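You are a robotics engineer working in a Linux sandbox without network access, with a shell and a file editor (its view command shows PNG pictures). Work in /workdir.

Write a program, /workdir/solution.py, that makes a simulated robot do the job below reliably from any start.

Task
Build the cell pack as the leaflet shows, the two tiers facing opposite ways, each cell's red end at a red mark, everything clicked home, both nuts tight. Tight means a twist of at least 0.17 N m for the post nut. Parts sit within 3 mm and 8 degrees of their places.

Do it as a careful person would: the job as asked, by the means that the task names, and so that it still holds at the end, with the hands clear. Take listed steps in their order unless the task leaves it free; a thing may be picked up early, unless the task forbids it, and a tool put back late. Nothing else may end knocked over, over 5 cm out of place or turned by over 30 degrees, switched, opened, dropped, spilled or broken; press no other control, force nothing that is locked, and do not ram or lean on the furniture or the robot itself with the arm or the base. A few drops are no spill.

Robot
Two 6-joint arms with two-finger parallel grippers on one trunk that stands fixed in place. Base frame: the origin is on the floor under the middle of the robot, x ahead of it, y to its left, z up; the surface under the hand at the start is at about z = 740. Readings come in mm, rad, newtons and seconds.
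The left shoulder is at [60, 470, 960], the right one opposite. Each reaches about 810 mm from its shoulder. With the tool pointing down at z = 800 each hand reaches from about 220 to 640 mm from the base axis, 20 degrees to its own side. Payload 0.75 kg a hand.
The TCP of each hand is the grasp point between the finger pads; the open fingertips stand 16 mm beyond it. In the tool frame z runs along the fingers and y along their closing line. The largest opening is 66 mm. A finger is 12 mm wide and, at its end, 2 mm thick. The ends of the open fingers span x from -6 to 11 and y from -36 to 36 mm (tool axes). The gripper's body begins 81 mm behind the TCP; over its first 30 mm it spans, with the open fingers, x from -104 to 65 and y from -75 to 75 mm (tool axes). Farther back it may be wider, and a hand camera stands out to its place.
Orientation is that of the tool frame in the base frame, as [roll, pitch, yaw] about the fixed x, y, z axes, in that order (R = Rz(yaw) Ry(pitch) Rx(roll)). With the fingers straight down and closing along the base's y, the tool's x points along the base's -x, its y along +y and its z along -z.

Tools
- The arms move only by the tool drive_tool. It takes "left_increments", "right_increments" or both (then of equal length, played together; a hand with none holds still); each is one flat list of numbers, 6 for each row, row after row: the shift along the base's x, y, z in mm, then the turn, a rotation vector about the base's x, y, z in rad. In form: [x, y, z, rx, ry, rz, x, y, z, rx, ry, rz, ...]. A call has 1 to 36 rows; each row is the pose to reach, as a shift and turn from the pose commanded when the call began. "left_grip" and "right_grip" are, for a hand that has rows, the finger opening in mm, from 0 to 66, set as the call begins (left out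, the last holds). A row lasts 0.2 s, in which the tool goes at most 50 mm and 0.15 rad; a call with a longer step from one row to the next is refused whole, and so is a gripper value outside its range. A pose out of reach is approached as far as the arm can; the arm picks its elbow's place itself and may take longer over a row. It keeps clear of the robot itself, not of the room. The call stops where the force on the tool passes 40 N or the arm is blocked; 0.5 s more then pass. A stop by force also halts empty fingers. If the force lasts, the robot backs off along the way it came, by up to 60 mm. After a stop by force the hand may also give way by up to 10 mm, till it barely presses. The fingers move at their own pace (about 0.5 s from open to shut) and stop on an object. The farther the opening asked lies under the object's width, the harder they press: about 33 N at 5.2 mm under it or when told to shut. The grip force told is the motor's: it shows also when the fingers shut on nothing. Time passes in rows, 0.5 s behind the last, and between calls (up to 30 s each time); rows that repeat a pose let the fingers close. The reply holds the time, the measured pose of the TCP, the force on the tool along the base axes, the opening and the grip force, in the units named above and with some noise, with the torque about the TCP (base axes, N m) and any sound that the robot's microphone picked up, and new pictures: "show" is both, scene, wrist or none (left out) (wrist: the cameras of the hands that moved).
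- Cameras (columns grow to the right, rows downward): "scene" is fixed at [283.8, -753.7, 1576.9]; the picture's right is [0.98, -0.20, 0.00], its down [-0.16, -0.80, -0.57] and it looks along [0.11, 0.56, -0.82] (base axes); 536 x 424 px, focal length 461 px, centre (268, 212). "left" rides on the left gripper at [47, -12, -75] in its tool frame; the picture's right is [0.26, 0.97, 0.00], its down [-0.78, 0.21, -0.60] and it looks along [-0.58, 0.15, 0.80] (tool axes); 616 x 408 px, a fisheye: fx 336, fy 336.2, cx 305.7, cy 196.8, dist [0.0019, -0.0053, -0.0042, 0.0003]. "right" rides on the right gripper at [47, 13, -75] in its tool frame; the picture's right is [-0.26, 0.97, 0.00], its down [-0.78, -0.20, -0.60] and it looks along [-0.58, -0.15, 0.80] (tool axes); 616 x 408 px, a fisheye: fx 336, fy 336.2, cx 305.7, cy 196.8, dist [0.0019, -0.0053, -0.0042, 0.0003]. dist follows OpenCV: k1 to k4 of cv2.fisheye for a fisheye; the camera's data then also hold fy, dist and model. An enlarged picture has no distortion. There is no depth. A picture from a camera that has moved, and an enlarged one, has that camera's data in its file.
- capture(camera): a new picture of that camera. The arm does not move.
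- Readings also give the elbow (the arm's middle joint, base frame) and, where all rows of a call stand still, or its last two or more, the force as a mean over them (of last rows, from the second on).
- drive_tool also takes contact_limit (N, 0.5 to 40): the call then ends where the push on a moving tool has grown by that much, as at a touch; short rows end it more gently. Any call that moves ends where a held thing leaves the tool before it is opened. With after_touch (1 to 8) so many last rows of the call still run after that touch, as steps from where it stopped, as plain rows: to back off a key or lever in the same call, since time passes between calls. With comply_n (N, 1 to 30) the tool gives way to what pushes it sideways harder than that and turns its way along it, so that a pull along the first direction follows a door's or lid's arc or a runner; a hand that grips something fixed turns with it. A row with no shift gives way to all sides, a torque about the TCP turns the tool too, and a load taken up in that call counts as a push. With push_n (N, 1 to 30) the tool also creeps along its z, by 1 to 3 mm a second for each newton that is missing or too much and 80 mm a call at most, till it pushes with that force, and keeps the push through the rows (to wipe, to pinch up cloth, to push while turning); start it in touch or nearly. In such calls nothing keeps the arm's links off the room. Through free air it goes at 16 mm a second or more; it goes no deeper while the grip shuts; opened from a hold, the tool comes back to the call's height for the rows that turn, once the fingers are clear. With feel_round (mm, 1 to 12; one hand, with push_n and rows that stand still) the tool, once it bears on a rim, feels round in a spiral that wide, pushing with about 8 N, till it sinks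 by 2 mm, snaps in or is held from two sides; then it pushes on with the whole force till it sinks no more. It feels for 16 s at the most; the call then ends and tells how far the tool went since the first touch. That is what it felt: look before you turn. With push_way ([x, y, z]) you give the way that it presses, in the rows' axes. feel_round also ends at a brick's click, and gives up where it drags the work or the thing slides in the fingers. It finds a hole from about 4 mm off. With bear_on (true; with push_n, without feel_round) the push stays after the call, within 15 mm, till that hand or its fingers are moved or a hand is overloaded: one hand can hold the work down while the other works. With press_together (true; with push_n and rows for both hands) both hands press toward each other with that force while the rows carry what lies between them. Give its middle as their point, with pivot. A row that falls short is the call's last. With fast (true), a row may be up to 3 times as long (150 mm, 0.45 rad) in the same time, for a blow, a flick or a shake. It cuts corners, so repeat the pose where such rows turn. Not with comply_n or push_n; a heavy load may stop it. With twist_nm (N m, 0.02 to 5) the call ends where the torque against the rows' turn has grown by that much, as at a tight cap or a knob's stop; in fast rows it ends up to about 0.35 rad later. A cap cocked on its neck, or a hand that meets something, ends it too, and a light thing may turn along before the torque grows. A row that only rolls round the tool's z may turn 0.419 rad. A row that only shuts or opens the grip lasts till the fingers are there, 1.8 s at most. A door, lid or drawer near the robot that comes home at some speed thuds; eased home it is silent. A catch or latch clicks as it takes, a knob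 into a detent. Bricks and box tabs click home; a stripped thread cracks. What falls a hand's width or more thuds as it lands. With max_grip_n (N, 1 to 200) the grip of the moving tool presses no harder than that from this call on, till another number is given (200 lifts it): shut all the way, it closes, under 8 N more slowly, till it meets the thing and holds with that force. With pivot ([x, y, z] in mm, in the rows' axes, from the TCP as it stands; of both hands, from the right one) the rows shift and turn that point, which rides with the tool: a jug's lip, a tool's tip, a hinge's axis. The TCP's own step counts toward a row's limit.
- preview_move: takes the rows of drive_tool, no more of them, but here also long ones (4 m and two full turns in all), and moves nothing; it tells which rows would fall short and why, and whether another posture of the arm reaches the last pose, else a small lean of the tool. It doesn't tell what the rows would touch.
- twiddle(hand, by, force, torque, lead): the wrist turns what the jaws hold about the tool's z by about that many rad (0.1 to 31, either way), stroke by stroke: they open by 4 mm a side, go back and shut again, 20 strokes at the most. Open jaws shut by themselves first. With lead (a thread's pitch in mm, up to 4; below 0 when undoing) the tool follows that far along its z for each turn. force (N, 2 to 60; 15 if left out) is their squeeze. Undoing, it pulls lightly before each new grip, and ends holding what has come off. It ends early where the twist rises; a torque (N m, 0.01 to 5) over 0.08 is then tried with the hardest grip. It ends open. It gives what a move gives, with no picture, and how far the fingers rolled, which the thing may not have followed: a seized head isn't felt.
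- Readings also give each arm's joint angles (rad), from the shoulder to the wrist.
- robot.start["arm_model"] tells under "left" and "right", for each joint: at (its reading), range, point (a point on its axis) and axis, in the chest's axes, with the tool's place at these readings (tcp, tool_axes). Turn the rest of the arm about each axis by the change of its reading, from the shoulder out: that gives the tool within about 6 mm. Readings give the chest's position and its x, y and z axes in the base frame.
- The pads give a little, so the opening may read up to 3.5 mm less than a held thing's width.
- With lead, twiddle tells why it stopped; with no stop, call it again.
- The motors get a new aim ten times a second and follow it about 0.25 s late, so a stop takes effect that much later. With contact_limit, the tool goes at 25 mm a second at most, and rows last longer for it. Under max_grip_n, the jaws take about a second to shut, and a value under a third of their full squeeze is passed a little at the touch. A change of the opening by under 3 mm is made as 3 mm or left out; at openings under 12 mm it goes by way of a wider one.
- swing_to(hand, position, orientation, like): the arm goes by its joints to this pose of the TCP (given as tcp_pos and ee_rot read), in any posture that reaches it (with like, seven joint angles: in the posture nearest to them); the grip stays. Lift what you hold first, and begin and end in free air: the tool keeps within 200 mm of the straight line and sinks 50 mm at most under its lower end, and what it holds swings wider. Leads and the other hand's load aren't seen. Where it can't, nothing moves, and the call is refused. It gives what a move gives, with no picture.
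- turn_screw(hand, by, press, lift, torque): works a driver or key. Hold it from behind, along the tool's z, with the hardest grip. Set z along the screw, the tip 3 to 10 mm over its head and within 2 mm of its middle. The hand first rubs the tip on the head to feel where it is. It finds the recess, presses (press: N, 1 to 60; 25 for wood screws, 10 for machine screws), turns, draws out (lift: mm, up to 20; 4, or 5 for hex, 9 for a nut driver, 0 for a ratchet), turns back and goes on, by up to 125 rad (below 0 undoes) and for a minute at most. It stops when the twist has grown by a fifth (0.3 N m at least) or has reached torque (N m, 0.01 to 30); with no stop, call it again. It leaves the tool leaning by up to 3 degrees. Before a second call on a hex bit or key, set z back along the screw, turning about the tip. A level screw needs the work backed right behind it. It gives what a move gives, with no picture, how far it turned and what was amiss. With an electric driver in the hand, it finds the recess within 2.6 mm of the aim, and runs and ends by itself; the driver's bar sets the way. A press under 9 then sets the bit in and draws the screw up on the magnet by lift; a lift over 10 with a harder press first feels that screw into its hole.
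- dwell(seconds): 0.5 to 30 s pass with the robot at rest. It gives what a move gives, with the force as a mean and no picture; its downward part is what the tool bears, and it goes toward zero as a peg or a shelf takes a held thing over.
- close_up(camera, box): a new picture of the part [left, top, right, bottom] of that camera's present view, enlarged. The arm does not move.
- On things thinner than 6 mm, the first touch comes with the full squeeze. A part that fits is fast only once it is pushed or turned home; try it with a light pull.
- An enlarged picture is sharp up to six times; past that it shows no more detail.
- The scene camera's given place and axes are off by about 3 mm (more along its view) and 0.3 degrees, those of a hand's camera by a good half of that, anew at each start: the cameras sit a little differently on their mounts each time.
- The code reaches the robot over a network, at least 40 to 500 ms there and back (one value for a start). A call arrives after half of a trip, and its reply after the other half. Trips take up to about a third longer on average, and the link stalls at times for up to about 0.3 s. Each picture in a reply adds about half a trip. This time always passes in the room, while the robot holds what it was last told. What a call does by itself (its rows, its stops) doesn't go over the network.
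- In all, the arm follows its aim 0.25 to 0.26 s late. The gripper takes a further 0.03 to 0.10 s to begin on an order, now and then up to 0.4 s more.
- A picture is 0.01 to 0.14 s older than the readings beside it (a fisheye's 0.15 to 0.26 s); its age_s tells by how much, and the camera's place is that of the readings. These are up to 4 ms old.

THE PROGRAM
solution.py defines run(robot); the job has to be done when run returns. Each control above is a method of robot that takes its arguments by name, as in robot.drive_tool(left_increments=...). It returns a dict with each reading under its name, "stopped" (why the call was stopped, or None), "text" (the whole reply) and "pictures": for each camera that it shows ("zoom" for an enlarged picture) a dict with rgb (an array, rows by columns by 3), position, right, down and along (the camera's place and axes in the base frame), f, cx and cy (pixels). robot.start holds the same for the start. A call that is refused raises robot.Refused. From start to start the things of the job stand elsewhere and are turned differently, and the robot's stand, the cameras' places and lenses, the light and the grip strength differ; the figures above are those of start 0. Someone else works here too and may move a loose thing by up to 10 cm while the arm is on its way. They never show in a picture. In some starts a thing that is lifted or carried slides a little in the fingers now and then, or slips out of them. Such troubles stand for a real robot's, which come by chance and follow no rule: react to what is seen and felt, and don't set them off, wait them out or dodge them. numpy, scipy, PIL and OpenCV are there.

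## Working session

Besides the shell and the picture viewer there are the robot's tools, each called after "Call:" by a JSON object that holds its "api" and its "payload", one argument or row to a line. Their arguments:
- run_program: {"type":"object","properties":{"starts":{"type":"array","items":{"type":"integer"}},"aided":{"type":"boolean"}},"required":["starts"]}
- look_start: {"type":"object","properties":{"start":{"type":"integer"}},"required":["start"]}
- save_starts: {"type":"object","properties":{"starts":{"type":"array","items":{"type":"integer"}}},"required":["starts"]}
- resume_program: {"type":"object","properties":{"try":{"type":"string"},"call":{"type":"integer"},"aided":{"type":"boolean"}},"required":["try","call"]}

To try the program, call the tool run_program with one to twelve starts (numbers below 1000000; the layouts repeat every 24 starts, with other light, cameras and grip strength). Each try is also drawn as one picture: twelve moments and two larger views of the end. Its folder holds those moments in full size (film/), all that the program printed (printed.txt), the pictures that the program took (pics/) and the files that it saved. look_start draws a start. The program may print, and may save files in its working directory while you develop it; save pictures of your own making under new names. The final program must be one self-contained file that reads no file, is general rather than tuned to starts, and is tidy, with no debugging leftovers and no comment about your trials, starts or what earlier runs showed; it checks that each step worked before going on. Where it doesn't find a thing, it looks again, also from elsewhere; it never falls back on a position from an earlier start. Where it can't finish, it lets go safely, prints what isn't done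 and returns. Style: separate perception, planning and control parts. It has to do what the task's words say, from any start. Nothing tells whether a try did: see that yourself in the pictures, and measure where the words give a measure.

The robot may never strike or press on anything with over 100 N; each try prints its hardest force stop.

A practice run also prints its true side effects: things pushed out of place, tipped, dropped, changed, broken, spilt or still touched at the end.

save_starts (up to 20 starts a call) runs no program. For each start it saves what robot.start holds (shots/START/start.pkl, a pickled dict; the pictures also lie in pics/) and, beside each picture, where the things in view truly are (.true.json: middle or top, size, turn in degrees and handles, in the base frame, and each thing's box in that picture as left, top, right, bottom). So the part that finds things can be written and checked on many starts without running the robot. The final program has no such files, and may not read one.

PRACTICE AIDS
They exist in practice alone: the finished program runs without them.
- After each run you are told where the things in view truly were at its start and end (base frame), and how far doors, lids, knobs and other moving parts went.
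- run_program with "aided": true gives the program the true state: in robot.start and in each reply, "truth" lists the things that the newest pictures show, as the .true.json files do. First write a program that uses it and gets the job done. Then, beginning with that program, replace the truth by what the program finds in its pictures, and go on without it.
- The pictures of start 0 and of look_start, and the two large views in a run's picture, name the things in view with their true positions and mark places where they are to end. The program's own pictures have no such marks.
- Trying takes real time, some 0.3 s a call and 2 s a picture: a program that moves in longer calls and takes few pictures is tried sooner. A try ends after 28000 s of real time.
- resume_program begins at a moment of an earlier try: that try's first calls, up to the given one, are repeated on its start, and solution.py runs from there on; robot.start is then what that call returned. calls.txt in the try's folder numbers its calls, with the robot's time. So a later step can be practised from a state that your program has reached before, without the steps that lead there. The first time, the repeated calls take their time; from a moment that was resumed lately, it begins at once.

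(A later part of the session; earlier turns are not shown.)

```bash
cd /workdir; cat src/h_control.py
```

```text
# =====================================================================================
# Control
# =====================================================================================

MOST_ROWS = 34
# How far a joint's aim leads it (rad): for each unit of its load, while it slides, and at most while it sticks.
DROOP = np.array([0, -7, -3.8, -19, -22, 0]) / 1000
SLIDING = np.array([2.4, 7, 6, 2.5, 3.4, 3]) / 1000
STICKING = np.array([3.5, 7, 7, 5.5, 5.5, 7]) / 1000
LOADED_FRICTION = np.array([0, 4, 0, 0, 0, 0]) / 1000
STIFFNESS = np.array([240, 240, 230, 40, 40, 40])
# The share of each joint's friction that a push has to overcome, and the force from which a push is given in one go.
PRESSING, FIRM = np.array([0, 0.85, 1, 0, 0, 0]), 35
SHOULDER, ROLL = np.eye(6)[[1, 5]]
AIM_LOW = JOINT_LOW - [0, 0, 0.04, 0, 0.1, 0]


class Failed(Exception):
    """A step did not work."""


class Link:
    """Passes calls to the robot, keeps the newest of each reading and counts the clicks that are heard."""

    def __init__(self, robot):
        self.robot, self.reply, self.clicks = robot, dict(robot.start), 0

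    def call(self, tool, **arguments):
        try:
            reply = getattr(self.robot, tool)(**arguments)
        except self.robot.Refused as refusal:
            raise Failed(f'{tool} was refused: {refusal}') from refusal
        self.clicks += any(line.startswith('heard') and ('snap' in line or 'click' in line) for line in reply['text'].splitlines())
        self.reply.update({'stopped': None}, **reply)
        return self.reply


class Hand:
    """Moves one arm along paths of joint angles, making up for the joints' friction, and takes its pictures.

    `held` is the thing between its fingers, `load` that thing's pose in the tool's frame, and `plan` the transfer it was taken for.
    `lost` lists the things that have slipped from it.
    """

    def __init__(self, link, side):
        self.link, self.side = link, side
        self.lens = Picture(link.reply['pictures'][side])
        self.arm, self.mounts = Arm(side, inv(self.reading) @ self.lens.camera), 1
        self.signs = np.where([1, 0, 0, 1, 0, 1], -self.arm.sign, 1)
        self.aim, self.opening = self.balance(self.q), self.gap
        self.held, self.load, self.plan, self.hold_gap, self.lost = None, None, None, 0.0, []

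    def read(self, name):
        return self.link.reply[f'{self.side}_{name}']

    @property
    def reading(self):
        return pose(self.read('tcp_pos'), Rotation.from_euler('xyz', self.read('ee_rot')).as_matrix())

    @property
    def q(self):
        """The joint angles: their own coarse readings, refined by the reading of the tool's pose."""
        coarse = np.delete(self.read('joint angles'), 2) * self.signs
        tool, origins, axes = self.arm.chain(coarse)
        trust = 1 / np.array([0.1] * 3 + [0.001] * 3) ** 2
        rates = np.hstack([np.cross(axes, tool[:3, 3] - origins), axes])
        return coarse + np.linalg.solve(rates * trust @ rates.T + np.eye(6) / 0.0006 ** 2, rates * trust @ between(tool, self.reading))

    @property
    def tool(self):
        return self.arm.true_pose(self.q)

    @property
    def gap(self):
        return self.read('finger_gap')

    def command(self, aims, grip=None, **options):
        """Send the motors through joint aims, one for each row or as many more as the rows' limits need."""
        rows, last = [], self.aim
        for aim in np.clip(aims, AIM_LOW, JOINT_HIGH):
            count = 1
            while row_efforts(self.arm, np.linspace(last, aim, count + 1)).max() > 1:
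                count += 1
            rows += list(np.linspace(last, aim, count + 1)[1:])
            last = aim
        if grip is not None:
            options[f'{self.side}_grip'] = self.opening = float(grip)
        while rows:
            start = self.arm.read_pose(self.aim)
            steps = [between(start, p) for p in self.arm.read_pose(np.array(rows[:MOST_ROWS]))]
            count = next((k for k, step in enumerate(steps) if np.linalg.norm(step[3:]) > 2.9), len(steps))
            reply = self.link.call('drive_tool', **{f'{self.side}_increments': np.ravel(steps[:count]).tolist()}, **options)
            self.aim, rows = (self.q, []) if reply['stopped'] else (rows[count - 1], rows[count:])
            self.check_hold()

    def check_hold(self):
        if self.held:
            self.held.place = self.tool @ self.load
            if abs(self.gap - self.hold_gap) > 3 or 'left the tool' in (self.link.reply['stopped'] or ''):
                self.lost.append(self.let_go())
                raise Failed(f'the {self.lost[-1].kind.name} slipped out of the fingers')

    def let_go(self):
        thing, self.held = self.held, None
        thing.held = False
        return thing

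    def balance(self, q):
        """The aim at which the motors just bear the arm's weight."""
        return q + DROOP * self.arm.loads(q)

    def friction(self, q, unloaded):
        return unloaded + LOADED_FRICTION * self.arm.loads(q)

    def anchor(self):
        """Set the motors' aim anew by a swing on the spot: a stop or a row that fell short leaves it unknown."""
        self.aim = np.clip(self.balance(self.q), AIM_LOW, JOINT_HIGH)
        tool = self.arm.read_pose(self.aim)
        self.link.call('swing_to', hand=self.side, position=tool[:3, 3].tolist(), like=np.insert(self.aim * self.signs, 2, 0).tolist(),
                       orientation=Rotation.from_matrix(tool[:3, :3]).as_euler('xyz').tolist())
        self.check_hold()

    def follow(self, path, rest=0, **options):
        """Go through joint angles, one for each row."""
        at, way, aims = self.q, np.zeros(6), []
        for q in path:
            moves = np.abs(q - at) > 0.001
            way, at = np.where(moves, np.sign(q - at), way), np.where(moves, q, at)
            aims.append(self.balance(q) + way * self.friction(q, SLIDING))
        self.command(aims + aims[-1:] * rest, **options)

    def creep(self, goal, points, share=0.65, rows=2):
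        """Lean on the joints, too gently for them to jump, so that points on the tool drift towards a goal pose's."""
        q = self.q
        miss = (apply(goal, points) - apply(self.tool, points)) * [1, 1, 0.3]
        rates = self.arm.rates(q, points) * [1, 1, 0.3]
        wanted = np.einsum('pjk,pk->j', rates, miss) / np.maximum(np.sqrt((rates ** 2).sum((0, 2)) * len(points)), 60)
        self.command([self.balance(q) + share * self.friction(q, STICKING) * np.clip(wanted / 0.3, -1, 1)] * rows)

    def line(self, goal, speed=8.0, **options):
        """Move the tool straight to a pose, by about `speed` mm in a row."""
        start = self.tool
        step = between(start, goal)
        count = int(max(np.linalg.norm(step[:3]), 100 * np.linalg.norm(step[3:])) / speed) + 2
        shares = np.sin(np.linspace(0, QUARTER, count + 1)[1:]) if count > 2 else (0.5, 1)
        self.follow(self.arm.joints(np.array([nudge(start, step * share) for share in shares])), **options)

    def miss(self, goal, points):
        """How far points on the tool are from where a goal pose has them: to the side, and in height."""
        off = apply(self.tool, points) - apply(goal, points)
        return np.linalg.norm(off[:, :2], axis=1).max(), off[:, 2].mean()

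    def settle(self, goal, points, tolerance, tries=4):
        """Work points on the tool to within a tolerance of where a goal pose has them."""
        for _ in range(tries):
            aside, above = self.miss(goal, points)
            if max(aside, 0.7 * abs(above)) < tolerance or self.link.reply['stopped']:
                break
            if aside > 3 or abs(above) > 1.5:
                self.follow([self.arm.joints(goal)])
            else:
                self.creep(goal, points)

    def on_arc(self, goal, points):
        """The tool's pose at its present height from which the shoulder alone would lower it to a goal pose."""
        q = self.arm.joints(goal)
        return self.arm.true_pose(q + SHOULDER * self.miss(goal, points)[1] / self.arm.rates(q, points)[:, 1, 2].mean())

    def align(self, goal, points, tolerance, tries=8):
        """Work points on the tool onto the shoulder's arc down to a goal pose. Returns how far they stay off."""
        for _ in range(tries):
            wanted = self.on_arc(goal, points)
            if self.miss(wanted, points)[0] < tolerance:
                break
            self.creep(wanted, points)
        return self.miss(self.on_arc(goal, points), points)[0]

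    def sink(self, depth, points):
        """Lower points on the tool by the shoulder alone, which moves without jumps."""
        q, depth = self.q, max(depth, 0)
        turn = -depth / self.arm.rates(q, points)[:, 1, 2].mean()
        self.follow([q + SHOULDER * turn * share for share in np.linspace(0, 1, int(depth / 2.5) + 2)[1:]], rest=1)

    def press(self, goal, point, forces):
        """Push a point on the tool down to a goal pose, harder and harder till it clicks or gives way, and ease off again."""
        q, clicks = self.arm.joints(goal), self.link.clicks
        lead = -self.arm.rates(q, [point])[0, :, 2] / 1000 / STIFFNESS
        idle = self.balance(q) + PRESSING * np.sign(lead) * self.friction(q, SLIDING)
        for force in forces:
            self.command(np.linspace(self.aim, idle + force * lead, 6 if force < FIRM else 2)[1:])
            if self.link.clicks > clicks or self.link.reply['stopped'] or self.miss(goal, [point])[1] < -6:
                break
        self.command(np.linspace(self.aim, self.balance(self.q), 4)[1:])

    def feel(self):
        """Bear down lightly and feel round in a spiral till the held part sinks in."""
        self.command([self.aim] * 2, push_n=6, feel_round=3, push_way=[0, 0, -1])
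        self.anchor()

    def roll(self, angle, step, grip=None, **options):
        """Turn the last joint alone to an angle, by `step` in a row, after the fingers have gone to `grip`. Returns why it stopped."""
        turn, rows = angle - self.aim[5], []
        if grip is not None:
            options[f'{self.side}_grip'] = self.opening = float(grip)
            rows = [0, 0, 0]
        rows += list(np.linspace(0, turn, int(abs(turn) / step) + 2)[1:])
        steps = np.outer(rows, np.r_[0, 0, 0, self.arm.read_pose(self.aim)[:3, 2]])
        stopped = self.link.call('drive_tool', **{f'{self.side}_increments': steps.ravel().tolist()}, **options)['stopped']
        self.aim = self.q if stopped else self.aim + ROLL * turn
        return stopped

    @property
    def twist(self):
        """The torque against a forward roll."""
        return -self.reading[:3, 2] @ self.read('wrist_torque')

    def bear_down(self, share):
        """Take a share of the shoulder's friction off the way down."""
        q = self.q
        self.command([self.balance(q) + SHOULDER * share * self.friction(q, SLIDING)])

    def grip(self, opening, **options):
        self.command([self.aim], grip=opening, **options)

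    def unjam(self):
        """Narrow fingers that could not open as far as told: they are wedged, and would take along what is round them."""
        if self.gap < self.opening - 1.2:
            self.grip(min(self.opening - 3, self.gap))

    def picture(self):
        """A new picture of the hand's camera, taken at rest."""
        for _ in range(3):
            before = self.reading
            self.command([self.aim], show='wrist')
            if np.linalg.norm(between(before, self.reading)[:3]) < 0.8:
                break
        data = self.link.reply['pictures'][self.side]
        self.mounts += 1
        change = between(self.arm.given_mount, inv(self.reading) @ Picture(data).camera)
        self.arm.given_mount = nudge(self.arm.given_mount, change / self.mounts)
        return HandPicture(data, self.arm, self.q, self.gap)

    def close_up(self, point, radius):
        """An enlarged picture of what lies within a radius of a point."""
        seen = apply(inv(self.tool @ self.arm.mount()), point)
        half = np.clip(self.lens.focal[0] * radius / np.linalg.norm(seen), 40, self.lens.height / 2)
        middle = np.clip(self.lens.project(seen), half, np.array([self.lens.width, self.lens.height]) - half)
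        data = self.link.call('close_up', camera=self.side, box=[int(v) for v in np.r_[middle - half, middle + half]])['pictures']['zoom']
        return HandPicture(data, self.arm, self.q, self.gap)
```

```bash
cd /workdir; cat src/i_skills.py
```

```text
# =====================================================================================
# Skills
# =====================================================================================

ROLL_END, TIGHT, TWIST_AIM = 2.8, 0.17, 0.26
PUSHES, FIRM_PUSH, HARD_PUSH, LIGHT_PUSH = (6, 11, 16, 21, 26, 31), (11, 42), (11, 50), (9,)
TIPS_SHUT, ALL_YAWS = 3.0, np.arange(0, 360, 20) * DEG


class Worker:
    """Both hands, with what they can do to the things of the world. One hand works while the other is parked."""

    def __init__(self, robot):
        self.link, self.world = Link(robot), World()
        self.hands = {side: Hand(self.link, side) for side in ('left', 'right')}
        self.arms = [hand.arm for hand in self.hands.values()]
        self.finder = Finder(self.world, self.arms)
        self.parked, self.sweeps = set(), 0

    def nearer_hand(self, point):
        return self.hands['left' if point[1] > 0 else 'right']

    def working_hand(self, point):
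        """The hand that is at work near a point, or else the nearer one."""
        near = [hand for hand in self.hands.values() if np.linalg.norm(hand.tool[:2, 3] - point[:2]) < 130 and hand not in self.parked]
        return near[0] if near else self.nearer_hand(point)

    def park(self, hand):
        if hand not in self.parked:
            self.travel(hand, hand.arm.joints(pose((310, hand.arm.sign * 520, 990), leaning(-hand.arm.sign * 0.5))))
            self.parked.add(hand)

    def engage(self, hand):
        for other in self.hands.values():
            if other is not hand:
                self.park(other)
        self.parked.discard(hand)

    def travel(self, hand, goal, grip=None):
        """Go to joint angles, over everything in the way."""
        gaps = sorted(float(round(gap)) for gap in (hand.gap, hand.gap if grip is None else grip))
        load = apply(hand.load, hand.held.kind.skin) if hand.held else None
        for _ in range(3):
            path = plan_transit(hand.arm, self.world.relief([hand.held]), hand.q, goal, gaps, load)
            if hand.arm.true_pose(path[1])[2, 3] > hand.tool[2, 3] + 12:
                hand.follow(paced(hand.arm, path[:2]))
                path = path[1:]
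            hand.follow(paced(hand.arm, path, 0.7 if hand.held else 1.0), grip=grip)
            hand.anchor()
            if np.abs(hand.q - goal).max() < 0.08:
                return
            self.lift(hand, 20)
        raise Failed(f'the {hand.side} hand does not get to its goal')

    def view(self, hand, target, wish, distance):
        """A picture of a point from about the wished side, or None if the hand can get none."""
        goal = plan_view(hand.arm, self.world.relief(), target, wish, distance)
        if goal is None:
            return None
        self.engage(hand)
        self.travel(hand, goal, WIDEST)
        return hand.picture()

    def locate(self, hand, thing, reach):
        """Find a large part within a reach of where it is expected, looking from several sides if need be."""
        for yaw, along in ((0, 0), (-50, -0.5), (50, 0.5), (-90, 0), (0, 1), (0, -1)):
            target = thing.middle + EY * along * reach[1]
            picture = self.view(hand, target, leaning(hand.arm.sign * yaw * DEG), 300)
            if picture is not None and self.finder.sight(picture, thing, reach) is not None:
                return picture
        raise Failed(f'the {thing.kind.name} is not to be seen')

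    def study(self, hand, thing, views):
        """Look at a large part from several sides (yaw, tilt, heading of the tilt, distance), to calibrate the arm."""
        for yaw, tilt, towards, distance in views:
            wish = leaning(hand.arm.sign * yaw * DEG, tilt * DEG, hand.arm.sign * towards * DEG)
            picture = self.view(hand, thing.middle + [0, hand.arm.sign * 20, 10], wish, distance)
            if picture is not None:
                self.finder.sight(picture, thing, (24, 24))

    def calibrate(self):
        """Find the deck, the base, the holder and the mat, and learn from them how the arms err."""
        left, right, world = self.hands['left'], self.hands['right'], self.world
        round_side_part = ((0, 0, 0, 210), (70, 20, 90, 170), (-70, 25, -90, 170), (0, 35, 0, 200))
        round_base = ((-50, 30, -60, 190), (30, 20, -60, 200), (-100, 25, -90, 170))
        deck = world.add(DECK, flat(550, -320, MAT_Z + RISER, 0))
        self.finder.sight_fingers(self.locate(right, deck, (110, 200)))
        self.study(right, deck, round_side_part)
        base = world.add(BASE, shift(y=ROW_PITCH, z=-RISER) @ deck.place)
        self.locate(right, base, (110, 110))
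        self.study(right, base, round_base)
        holder = world.add(HOLDER, base.place @ flat(0, ROW_PITCH, 0, np.pi))
        self.finder.sight_fingers(self.locate(left, holder, (130, 130)))
        self.study(left, holder, round_side_part)
        self.study(left, base, round_base)
        places = [shift(z=-RISER) @ deck.place @ shift(y=ROW_PITCH), base.place, holder.place @ flat(0, ROW_PITCH, 0, np.pi)]
        agreed = min(places, key=lambda place: sum(np.linalg.norm(place - other) for other in places))
        world.add(MAT, base.place if np.linalg.norm(agreed - base.place) < 10 else agreed)

    def survey(self, depth, wanted=None):
        """Note the loose parts up to a depth behind the table's edge, looking till every spot has shown or a wanted kind turns up."""
        spots, pictures = self.finder.open_ground(depth), []
        while len(spots) and not self.world.loose(wanted):
            near = spots[np.linalg.norm(spots - spots[0], axis=1) < 190]
            target = near[np.linalg.norm(near - near.mean(0), axis=1).argmin()]
            hand, self.sweeps = self.nearer_hand(target), self.sweeps + 1
            yaw, towards = hand.arm.sign * np.array([(-120, 60), (0, 180), (60, -120), (-60, 120)][self.sweeps % 4]) * DEG
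            picture = self.view(hand, target, leaning(yaw, 12 * DEG, towards), 230)
            spots = spots[np.linalg.norm(spots - target, axis=1) > 35]
            if picture is not None:
                self.finder.scan(picture)
                pictures.append(picture)
                spots = spots[~self.finder.shows_well(picture, spots)]
        return pictures

    def close_looks(self, thing, headings, edges=0):
        """Measure a small part from one heading after the other.

        Yields each enlarged picture in which it shows with more than so many points of its edges, and None for the others.
        """
        hand = self.nearer_hand(thing.middle)
        for towards in headings:
            if self.view(hand, thing.middle, leaning(towards, 14 * DEG, towards), 140) is not None:
                picture = hand.close_up(thing.middle, thing.kind.shape[0].radius + 18)
                fit = self.finder.measure(picture, thing)
                shows = fit.share > thing.kind.convincing and fit.count > edges
                if shows:
                    thing.place = fit.place
                yield picture if shows else None

    def inspect_cover(self, cover):
        """Look at the cover from several sides to tell which is the open one. Returns whether it is there."""
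        across, votes, misses = heading(cover.place[:, 0 if abs(cover.place[2, 2]) > 0.7 else 2]), [], 0
        for picture in self.close_looks(cover, across + np.array([0, 180, 35, -145, -35, 145]) * DEG, 95):
            if picture is None:
                misses += 1
            else:
                votes.append(self.finder.open_side(picture, cover))
            if misses > len(votes) + 2 or (len(votes) in (2, 4) and abs(sum(votes)) > 0.1):
                break
        if sum(votes) < 0:
            cover.place = cover.place @ COVER.overturned
        return len(votes) > 1

    def find_cover(self, pictures, middle, reach):
        for _, place in self.finder.search_cover(pictures, middle, reach)[:4]:
            if self.inspect_cover(self.world.add(COVER, place)):
                return
            self.world.things.pop()

    def look_over(self, point):
        """Look at the surroundings of a point from three sides, and note the loose parts."""
        hand, pictures = self.nearer_hand(point), []
        for towards in hand.arm.sign * np.array([-160, -40, 80]) * DEG:
            picture = self.view(hand, np.r_[point[:2] - 30 * rot(EZ * towards)[:2, 0], MAT_Z], leaning(towards, 14 * DEG, towards), 250)
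            if picture is not None:
                self.finder.scan(picture)
                pictures.append(picture)
        return pictures

    def look_for(self, thing):
        """Find a part again that has been moved or has fallen."""
        if thing.kind in LARGE:
            return self.relocate(thing)
        if thing in self.world.things:
            self.world.things.remove(thing)
        pictures = self.look_over(thing.middle)
        if thing.kind is COVER:
            self.find_cover(pictures, thing.middle, (130, 130))
        for found in self.world.loose(thing.kind):
            if np.linalg.norm(found.middle - thing.middle) < 8:
                found.failures, found.setbacks = thing.failures, thing.setbacks

    def relocate(self, thing):
        """Find a large part again, near where it was, on the mat or on the pack."""
        thing.landmark, last = None, thing.place
        levels = {HOLDER: (0, POST_TOP - 10, HOLDER_Z), DECK: (0, POST_TOP - 5), BASE: (0,)}[thing.kind]
        for yaw, along in ((0, 0), (-50, -70), (50, 70), (-90, 0), (0, -200), (0, 200)):
            centre = last[:3, 3] * [1, 1, 0] + [0, along, MAT_Z]
            hand = self.nearer_hand(centre)
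            picture = self.view(hand, centre, leaning(hand.arm.sign * yaw * DEG), 300)
            for level in levels:
                thing.place = flat(*centre[:2], MAT_Z + level, heading(last[:, 0]))
                fit = picture and self.finder.fit_level(picture, thing, (120, 120), 45)
                if fit:
                    thing.place = fit.place
                    return self.world.move_pack(self.world.the(BASE).place)
        thing.place = last
        raise Failed(f'the {thing.kind.name} is not to be found')

    def examine(self, hand, thing):
        """Measure a loose part, and its neighbours, from close above. Returns whether it shows clearly."""
        picture = hand.picture()
        self.finder.scan(picture)
        if thing not in self.world.things:
            return False
        if thing.kind in LARGE:
            fit = self.finder.fit_level(picture, thing) or self.finder.fit_level(picture, thing, (40, 40))
        else:
            fit = self.finder.measure(hand.close_up(thing.middle, thing.kind.shape[0].radius + 14), thing)
        if fit is None or fit.share < thing.kind.convincing * (0.85 - 0.1 * min(thing.failures, 2)):
            return False
        thing.place, thing.landmark = fit.place, None
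        return True

    def clarify(self, thing):
        """Look again, from elsewhere, at a part that did not show where it was expected."""
        thing.failures += 1
        if thing.kind in LARGE or thing not in self.world.things \
                or not any(self.close_looks(thing, (thing.failures + np.arange(3)) * 2.1)):
            self.look_for(thing)

    def approach(self, thing, plan):
        """Bring a hand over a part and measure it. Returns the tool's pose for the grip, or None if the plan no longer holds."""
        hand = self.hands[plan.arm.side]
        self.engage(hand)
        self.travel(hand, hand.arm.joints(raised(thing.place @ plan.pick_twin @ plan.grasp, HOVER)), WIDEST)
        if not self.examine(hand, thing):
            thing.setbacks.append(hand.tool)
            self.clarify(thing)
            return None
        tools = raised(thing.place @ thing.kind.twins @ plan.grasp, HOVER)
        steps = np.array([between(hand.tool, tool) for tool in tools])
        near = (np.linalg.norm(steps[:, :3], axis=1) < 20) & (np.linalg.norm(steps[:, 3:], axis=1) < 0.5)
        wanted = np.outer(near, np.arange(len(grasps_of(thing.kind)[0])) == plan.number)
        stance = Stances(hand.arm, self.world.relief([thing]), thing.kind, thing.place, Stances.PICKING, thing.shallowness + 1, 15, wanted)
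        if not np.isfinite(stance.costs[plan.number]):
            return None
        plan.pick_twin, plan.opening = stance.twins[plan.number], stance.openings[plan.number]
        return raised(thing.place @ plan.pick_twin @ plan.grasp, stance.lifts[plan.number])

    def grasp(self, hand, thing, plan, tool):
        """Come down on a part and shut the fingers on it."""
        tips = TIP + np.outer([-0.5, 0.5], EY * plan.opening)
        hand.grip(plan.opening)
        hand.follow(hand.arm.joints(np.array([raised(tool, height) for height in (HOVER - 4, HOVER - 8, 22, 16, 10, 5, 2, 0.5, 0)])))
        hand.settle(tool, tips, 1.5)
        if hand.miss(tool, tips)[1] < 10:
            nominal = inv(plan.grasp)
            hand.load = nudge(nominal, between(nominal, inv(hand.tool) @ thing.place @ plan.pick_twin) * [1, 0, 1, 0, 1, 0])
            hand.grip(0, max_grip_n=thing.kind.squeeze)
            if -5 < hand.gap - plan.width < 2.5:
                hand.held, hand.plan, hand.hold_gap, thing.held = thing, plan, hand.gap, True
                return
            hand.grip(plan.opening)
        thing.failures, thing.eluded = thing.failures + 1, True
        thing.setbacks.append(tool)
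        raise Failed(f'the fingers did not get hold of the {thing.kind.name}')

    def shove(self, thing):
        """Push a small part that lies too close to something to a freer spot. Returns whether that was tried."""
        plan, before = plan_shove(self.arms, self.world.relief([thing]), thing), thing.middle
        if plan is None:
            return False
        hand = self.hands[plan.arm.side]
        self.engage(hand)
        self.travel(hand, hand.arm.joints(raised(plan.tool, HOVER)), WIDEST)
        if self.examine(hand, thing) and np.linalg.norm(thing.middle - before) < 5:
            start = shift(*(thing.middle - before)) @ plan.tool
            hand.line(raised(start, 14), 5, grip=plan.gap)
            hand.settle(raised(start, 14), [TIP], 1.5)
            hand.line(start, 4)
            hand.settle(start, [TIP], 1.5)
            if hand.miss(start, [TIP])[1] < 3:
                hand.line(shift(*plan.step) @ start, 4, rest=1)
                hand.line(shift(*plan.step - 6 * unit(plan.step)) @ start, 4)
                thing.place = shift(*plan.step) @ thing.place
            self.lift(hand, HOVER)
        self.look_for(thing)
        return True

    def release(self, hand, opening):
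        hand.let_go().place = hand.tool @ hand.load @ inv(hand.plan.put_twin)
        hand.grip(opening)

    def lift(self, hand, height):
        hand.unjam()
        hand.line(raised(hand.tool, height), 10)
        hand.anchor()

    def measure_load(self, hand):
        """Measure how the held part sits in the fingers. Returns the whole picture."""
        thing, whole = hand.held, hand.picture()
        picture = whole if thing.kind in LARGE else hand.close_up(thing.middle, thing.kind.shape[0].radius + 14)
        fit = self.finder.fit_held(picture, thing)
        if fit.share > 0.45:
            thing.place, hand.load = fit.place, inv(picture.tool) @ fit.place
        return whole

    def set_down(self, hand):
        """Put the held part down on the place of its plan, if that is still free."""
        plan, thing = hand.plan, hand.held
        self.travel(hand, hand.arm.joints(raised(plan.goal @ plan.put_twin @ inv(hand.load), HOVER)))
        self.finder.scan(self.measure_load(hand))
        points = apply(plan.goal, thing.kind.skin)
        if self.world.relief([thing]).height(points, 4).max() > points[:, 2].min() + 6:
            raise Failed(f'the place for the {thing.kind.name} is taken')
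        tool = plan.goal @ plan.put_twin @ inv(hand.load)
        hand.line(raised(tool, 5), 6)
        above = hand.miss(tool, [TIP])[1]
        if above < 11:
            hand.sink(above + 6, [TIP])
        if hand.miss(tool, [TIP])[1] > 7:
            self.world.unseen.append(([box(around(0, 90), around(0, 90), (-10, above), GROUND)], shift(*points.mean(0))))
            raise Failed(f'something lies on the place for the {thing.kind.name}')
        hand.command([hand.balance(hand.q)])
        self.release(hand, plan.width + 12)
        self.lift(hand, HOVER)

    def put_away(self, hand):
        """Set the held part down on a free place in front of the pack."""
        thing, pick = hand.held, hand.plan.pick
        self.lift(hand, HOVER)
        pick.costs = np.where(np.arange(len(pick.costs)) == hand.plan.number, 0, np.inf)
        near = FRONT + EY * hand.arm.sign * 100
        hand.plan = plan_removal([pick], self.world.relief([thing]), thing, thing.kind.rests, near) or hand.plan
        self.set_down(hand)

    def slide(self, hand, goal):
        """Drag the held base over the mat, aiming the farther ahead the more it lags."""
        tool, lead = goal @ inv(hand.load), np.zeros(6)
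        for _ in range(5):
            hand.line(nudge(raised(tool, 3), lead), 7, rest=1)
            lag = between(hand.tool, tool) * [1, 1, 0, 0, 0, 1]
            if np.linalg.norm(lag[:2]) < 3:
                break
            lead = np.clip(lead + 0.9 * lag, -35, 35)
        hand.command(np.linspace(hand.aim, hand.balance(hand.q), 3)[1:])
        self.release(hand, 22)
        self.lift(hand, HOVER + 10)
        self.find_pack(hand)

    def find_pack(self, hand):
        picture = hand.picture()
        if not any(self.finder.track_pack(picture, reach) for reach in (4, 9, 16)):
            raise Failed('the pack does not show clearly')

    def review_pack(self):
        """Look at the pack from above, and at what lies on and round it."""
        base = self.world.the(BASE)
        picture = self.view(self.working_hand(base.middle), base.middle, leaning(0), 220)
        if picture is not None and any(self.finder.track_pack(picture, reach) for reach in (4, 9, 16)):
            self.finder.scan(picture)
        else:
            self.relocate(base)

    def seated(self, hand, height=0.0):
        """The tool's pose at which the held part is a height above its seat."""
        return raised(self.world.the(BASE).place @ hand.plan.seat.home @ hand.plan.put_twin @ inv(hand.load), height)

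    def rehearse(self, plan):
        """Measure the pack from where the hand will hold a part that is large enough to hide it."""
        hand = self.hands[plan.arm.side]
        self.engage(hand)
        self.travel(hand, hand.arm.joints(raised(plan.goal @ plan.put_twin @ plan.grasp, plan.seat.entry + 15)), WIDEST)
        self.find_pack(hand)

    def gauge(self, hand):
        """Measure the held part and, unless it hides that, the pack. Returns the part's guides in the tool's frame."""
        self.measure_load(hand)
        if hand.held.kind not in LARGE:
            self.find_pack(hand)
        return apply(hand.load @ inv(hand.plan.put_twin), hand.plan.seat.guides)

    def line_up(self, hand, seat, offset):
        """Bring the held part just over its seat, or an offset beside it. Returns its guides and the tool's pose at the seat's mouth."""
        guides = self.gauge(hand)
        hand.line(self.seated(hand, seat.entry + 7), 5)
        hand.settle(self.seated(hand, seat.entry + 6), guides, 2.5)
        if seat.kind is not CELL:
            guides = self.gauge(hand)
        mouth = shift(*offset) @ self.seated(hand, seat.entry)
        hand.align(mouth, guides, 1.2 if seat.kind is CELL else 0.35)
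        if seat.kind is not CELL and hand.miss(mouth, guides)[1] > 8:
            hand.sink(hand.miss(mouth, guides)[1] - 4.5, guides)
            hand.align(mouth, guides, 0.35, 5)
        return guides, mouth

    def astray(self, hand, seat):
        """How far the held part's guides are from their homes."""
        return apply(hand.held.place @ inv(hand.plan.put_twin), seat.guides) - apply(self.world.the(BASE).place @ seat.home, seat.guides)

    def enter(self, hand, seat, offset, feeling):
        """Lower the held part into its seat, `feeling` for the way if it catches. Returns how far its guides stay from their homes."""
        def caught():
            return feeling and -seat.bite < hand.miss(mouth, guides)[1] < BLOCKED

        guides, mouth = self.line_up(hand, seat, offset)
        hand.sink(hand.miss(mouth, guides)[1] + 7, guides)
        if caught():
            hand.press(raised(mouth, -5), guides.mean(0), [3])
        if caught():
            hand.feel()
        if seat.kind is NUT:
            self.gauge(hand)
        elif hand.miss(mouth, guides)[1] <= -seat.bite:
            hand.line(self.seated(hand, seat.give + seat.drop), 3.5, rest=1)
        if seat.kind not in (CELL, NUT):
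            self.measure_load(hand)
        return self.astray(hand, seat)

    def press_in(self, hand, seat):
        """Press the held part down in its seat. Returns whether it is still there."""
        clicks = self.link.clicks
        hand.press(self.seated(hand), apply(hand.load @ inv(hand.plan.put_twin), seat.guides.mean(0)), seat.forces)
        if seat.clicks and self.link.clicks == clicks:
            self.measure_load(hand)
        return self.link.clicks > clicks or seat.admits(self.astray(hand, seat))

    def find_way_in(self, hand, seat):
        """Enter the held part into its seat, trying several times; one that proves to be upside down is put away.

        A part that slides off to one side is tried farther towards the other. So is a cover that rides on one end.
        """
        thing, offset, doubts, clicks = hand.held, np.zeros(2), 0, self.link.clicks
        self.travel(hand, hand.arm.joints(self.seated(hand, seat.entry + 20)))
        for attempt in range(5):
            offsets = self.enter(hand, seat, offset, seat.kind is not NUT or attempt > 1)
            heights, slid, clicked = offsets[:, 2], offsets[:, :2].mean(0), self.link.clicks > clicks
            if seat.overturned(heights) and not clicked:
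                doubts += 1
            elif seat.admits(offsets):
                if clicked or not seat.forces or self.press_in(hand, seat):
                    return
            elif seat.kind is COVER:
                drawn = between(self.seated(hand), hand.tool)[1] - offset[1]
                offset[1] += 1.2 * np.clip((heights[1] - heights[0]) / 4 - drawn / 2, -1, 1)
            elif seat.kind is not NUT and np.linalg.norm(slid) > 3:
                offset -= 0.8 * unit(slid)
            self.lift(hand, max(seat.entry + 15 - self.astray(hand, seat)[:, 2].min(), 10))
            if doubts > 1:
                self.put_away(hand)
                thing.place = thing.place @ thing.kind.overturned
                raise Failed(f'the {thing.kind.name} was upside down')
        raise Failed(f'the {seat.name} does not go into its place')

    def insert(self, hand):
        """Put the held part into its seat and let go of it."""
        thing, seat, clicks = hand.held, hand.plan.seat, self.link.clicks
        self.find_way_in(hand, seat)
        thing.clicked = self.link.clicks > clicks
        if seat.kind is NUT:
            hand.bear_down(1.0)
            hand.roll(hand.aim[5] + 0.8, 0.2)
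        self.release(hand, hand.plan.width + (3.5 if seat.kind is CELL else 12))
        thing.seat, thing.place = seat, self.world.the(BASE).place @ seat.home
        if seat.kind is not NUT:
            self.lift(hand, 22)

    def measure_seated(self, hand, thing):
        """How high above its home a part is, or None if it doesn't show in its seat."""
        seat = thing.seat
        self.find_pack(hand)
        picture = hand.picture() if thing.kind in LARGE else hand.close_up(thing.middle, thing.kind.shape[0].radius + 16)
        fit, place = self.finder.fit_seated(picture, thing, min(seat.entry, 11))
        in_line = np.linalg.norm(place[:2, 3]) < 2.5 and place[2, 2] > np.cos(8 * DEG)
        low = place[2, 3] < (seat.entry + 1 if thing.kind is NUT else seat.give + 6)
        return place[2, 3] if fit.share > thing.kind.convincing - 0.1 and in_line and low else None

    @staticmethod
    def unseat(thing):
        """Count a part that is astray as loose again."""
        thing.place, thing.seat = raised(thing.place, thing.seat.entry / 2), None
        thing.failures += 1
        raise Failed(f'the {thing.kind.name} does not sit in its place')

    def inspect_seat(self, hand, thing):
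        """Check a part in its seat from one side after the other, till it shows there. Returns how high above its home it is."""
        for towards in (-20, -75, 35):
            self.view(hand, thing.middle, leaning(hand.arm.sign * (towards + 20) * DEG, 30 * DEG, hand.arm.sign * towards * DEG), 170)
            height = self.measure_seated(hand, thing)
            if height is not None:
                return height
        self.unseat(thing)

    def push_home(self, hand, thing, along, forces):
        """Press with the fingertips on a part, a share of its length off its middle: till it clicks, if it is one that does."""
        seat, clicks = thing.seat, self.link.clicks
        gap, yaws = (8.0, (0, np.pi)) if thing.kind is CELL else (TIPS_SHUT, ALL_YAWS)
        top = shift(*along * np.diff(seat.guides, axis=0)[0] * (thing.kind not in LARGE) + EZ * seat.top)
        tool = plan_push(hand.arm, self.world.relief(), thing.place @ top, gap, yaws, hand.tool)
        if tool is None:
            raise Failed(f'the fingertips cannot get at the {thing.kind.name}')
        on_part, step = inv(thing.place) @ tool, between(hand.tool, raised(tool, seat.give + 8))
        if np.linalg.norm(step[3:]) > 0.3 or np.linalg.norm(step[:2]) > 25 or step[2] > 0:
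            self.travel(hand, hand.arm.joints(raised(tool, seat.give + 22)), 30.0)
            self.find_pack(hand)
        tool, point = thing.place @ on_part, apply(inv(on_part), top[:3, 3])
        touch = raised(tool, seat.give + 2)
        hand.line(raised(touch, 6), 4, grip=gap)
        hand.align(touch, [point], 1.2)
        hand.sink(hand.miss(touch, [point])[1] + 2, [point])
        if hand.miss(tool, [point])[1] > seat.entry - seat.bite + 1.5:
            self.unseat(thing)
        hand.press(tool, point, forces if seat.clicks else LIGHT_PUSH)
        thing.clicked = self.link.clicks > clicks
        self.lift(hand, 30)

    def secure(self, hand, thing):
        """Make a part that is in its seat fast there: clicked home, lying flat, or screwed tight."""
        seat = thing.seat
        if thing.kind is NUT:
            self.tighten(hand, thing, self.run_down(hand, thing))
            hand.grip(36.0)
            return self.lift(hand, 25)
        heights = []
        for along, forces in ((0, PUSHES), (0.25, FIRM_PUSH), (-0.25, HARD_PUSH)):
            if not thing.clicked and (seat.clicks or along):
                if thing.kind is not CELL and hand.arm.sign * thing.middle[1] < -10:
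                    hand = self.nearer_hand(thing.middle)
                    self.engage(hand)
                self.push_home(hand, thing, along, forces)
            if thing.clicked:
                return
            heights.append(self.inspect_seat(hand, thing))
            if heights[-1] < 2 and not seat.clicks:
                return
        if np.median(heights) > 0.6:
            raise Failed(f'the {seat.name} is not home')

    def reach_nut(self, hand, nut):
        """Bring the open fingers down round a nut on its post."""
        self.travel(hand, hand.arm.joints(raised(over_nut(nut, QUARTER), 30)), 36.0)
        self.find_pack(hand)
        hand.line(over_nut(nut, QUARTER), 5)

    def regrip_nut(self, hand, nut, angle, squeeze):
        """Open, measure the pack and the nut on its post, wind the wrist back and shut again. Returns the nut's height over its seat."""
        if np.linalg.norm(hand.tool[:3, 3] - nut.middle) > 20:
            self.reach_nut(hand, nut)
        hand.bear_down(0)
        hand.roll(hand.q[0] + hand.arm.sign * QUARTER, 0.4, grip=36.0)
        hand.anchor()
        height = self.measure_seated(hand, nut)
        if height is None:
            self.lift(hand, 25)
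            height = self.inspect_seat(hand, nut)
            self.reach_nut(hand, nut)
        hand.roll(angle, 0.4)
        hand.settle(over_nut(nut, heading(hand.tool[:, 0])), [TIP], 0.8)
        hand.grip(0, max_grip_n=squeeze)
        return height

    def run_down(self, hand, nut):
        """Spin a nut down its post with a light grip till it is felt and seen to sit. Returns the wrist's idle torque."""
        idle = []
        for _ in range(14):
            height = self.regrip_nut(hand, nut, -ROLL_END, 14.0)
            hand.bear_down(0.3 if height < nut.seat.entry - 2.5 else 1.0)
            if not hand.roll(ROLL_END, 0.3 if height > 2.2 else 0.165, twist_nm=0.09):
                idle.append(hand.twist)
            elif height < 1.8:
                return max(np.median(idle), 0.04) if idle else 0.06
        raise Failed('the nut does not run down its post')

    def tighten(self, hand, nut, idle):
        """Turn a nut on in small steps with the hardest grip, till the twist is well over what is asked. Returns that twist."""
        best = 0.0
        for _ in range(3):
            self.regrip_nut(hand, nut, -1.0, 200.0)
            twists = [0.0]
            while len(twists) < 20 and best < TWIST_AIM:
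                hand.roll(hand.aim[5] + (0.04 if twists[-1] > 0.1 else 0.08), 0.05)
                twists.append(hand.twist - idle)
                best = max(best, min(twists[-2:]))
            hand.roll(hand.q[5], 0.05)
            if best > TIGHT + 0.03:
                return best
        raise Failed('the nut does not get tight')
```

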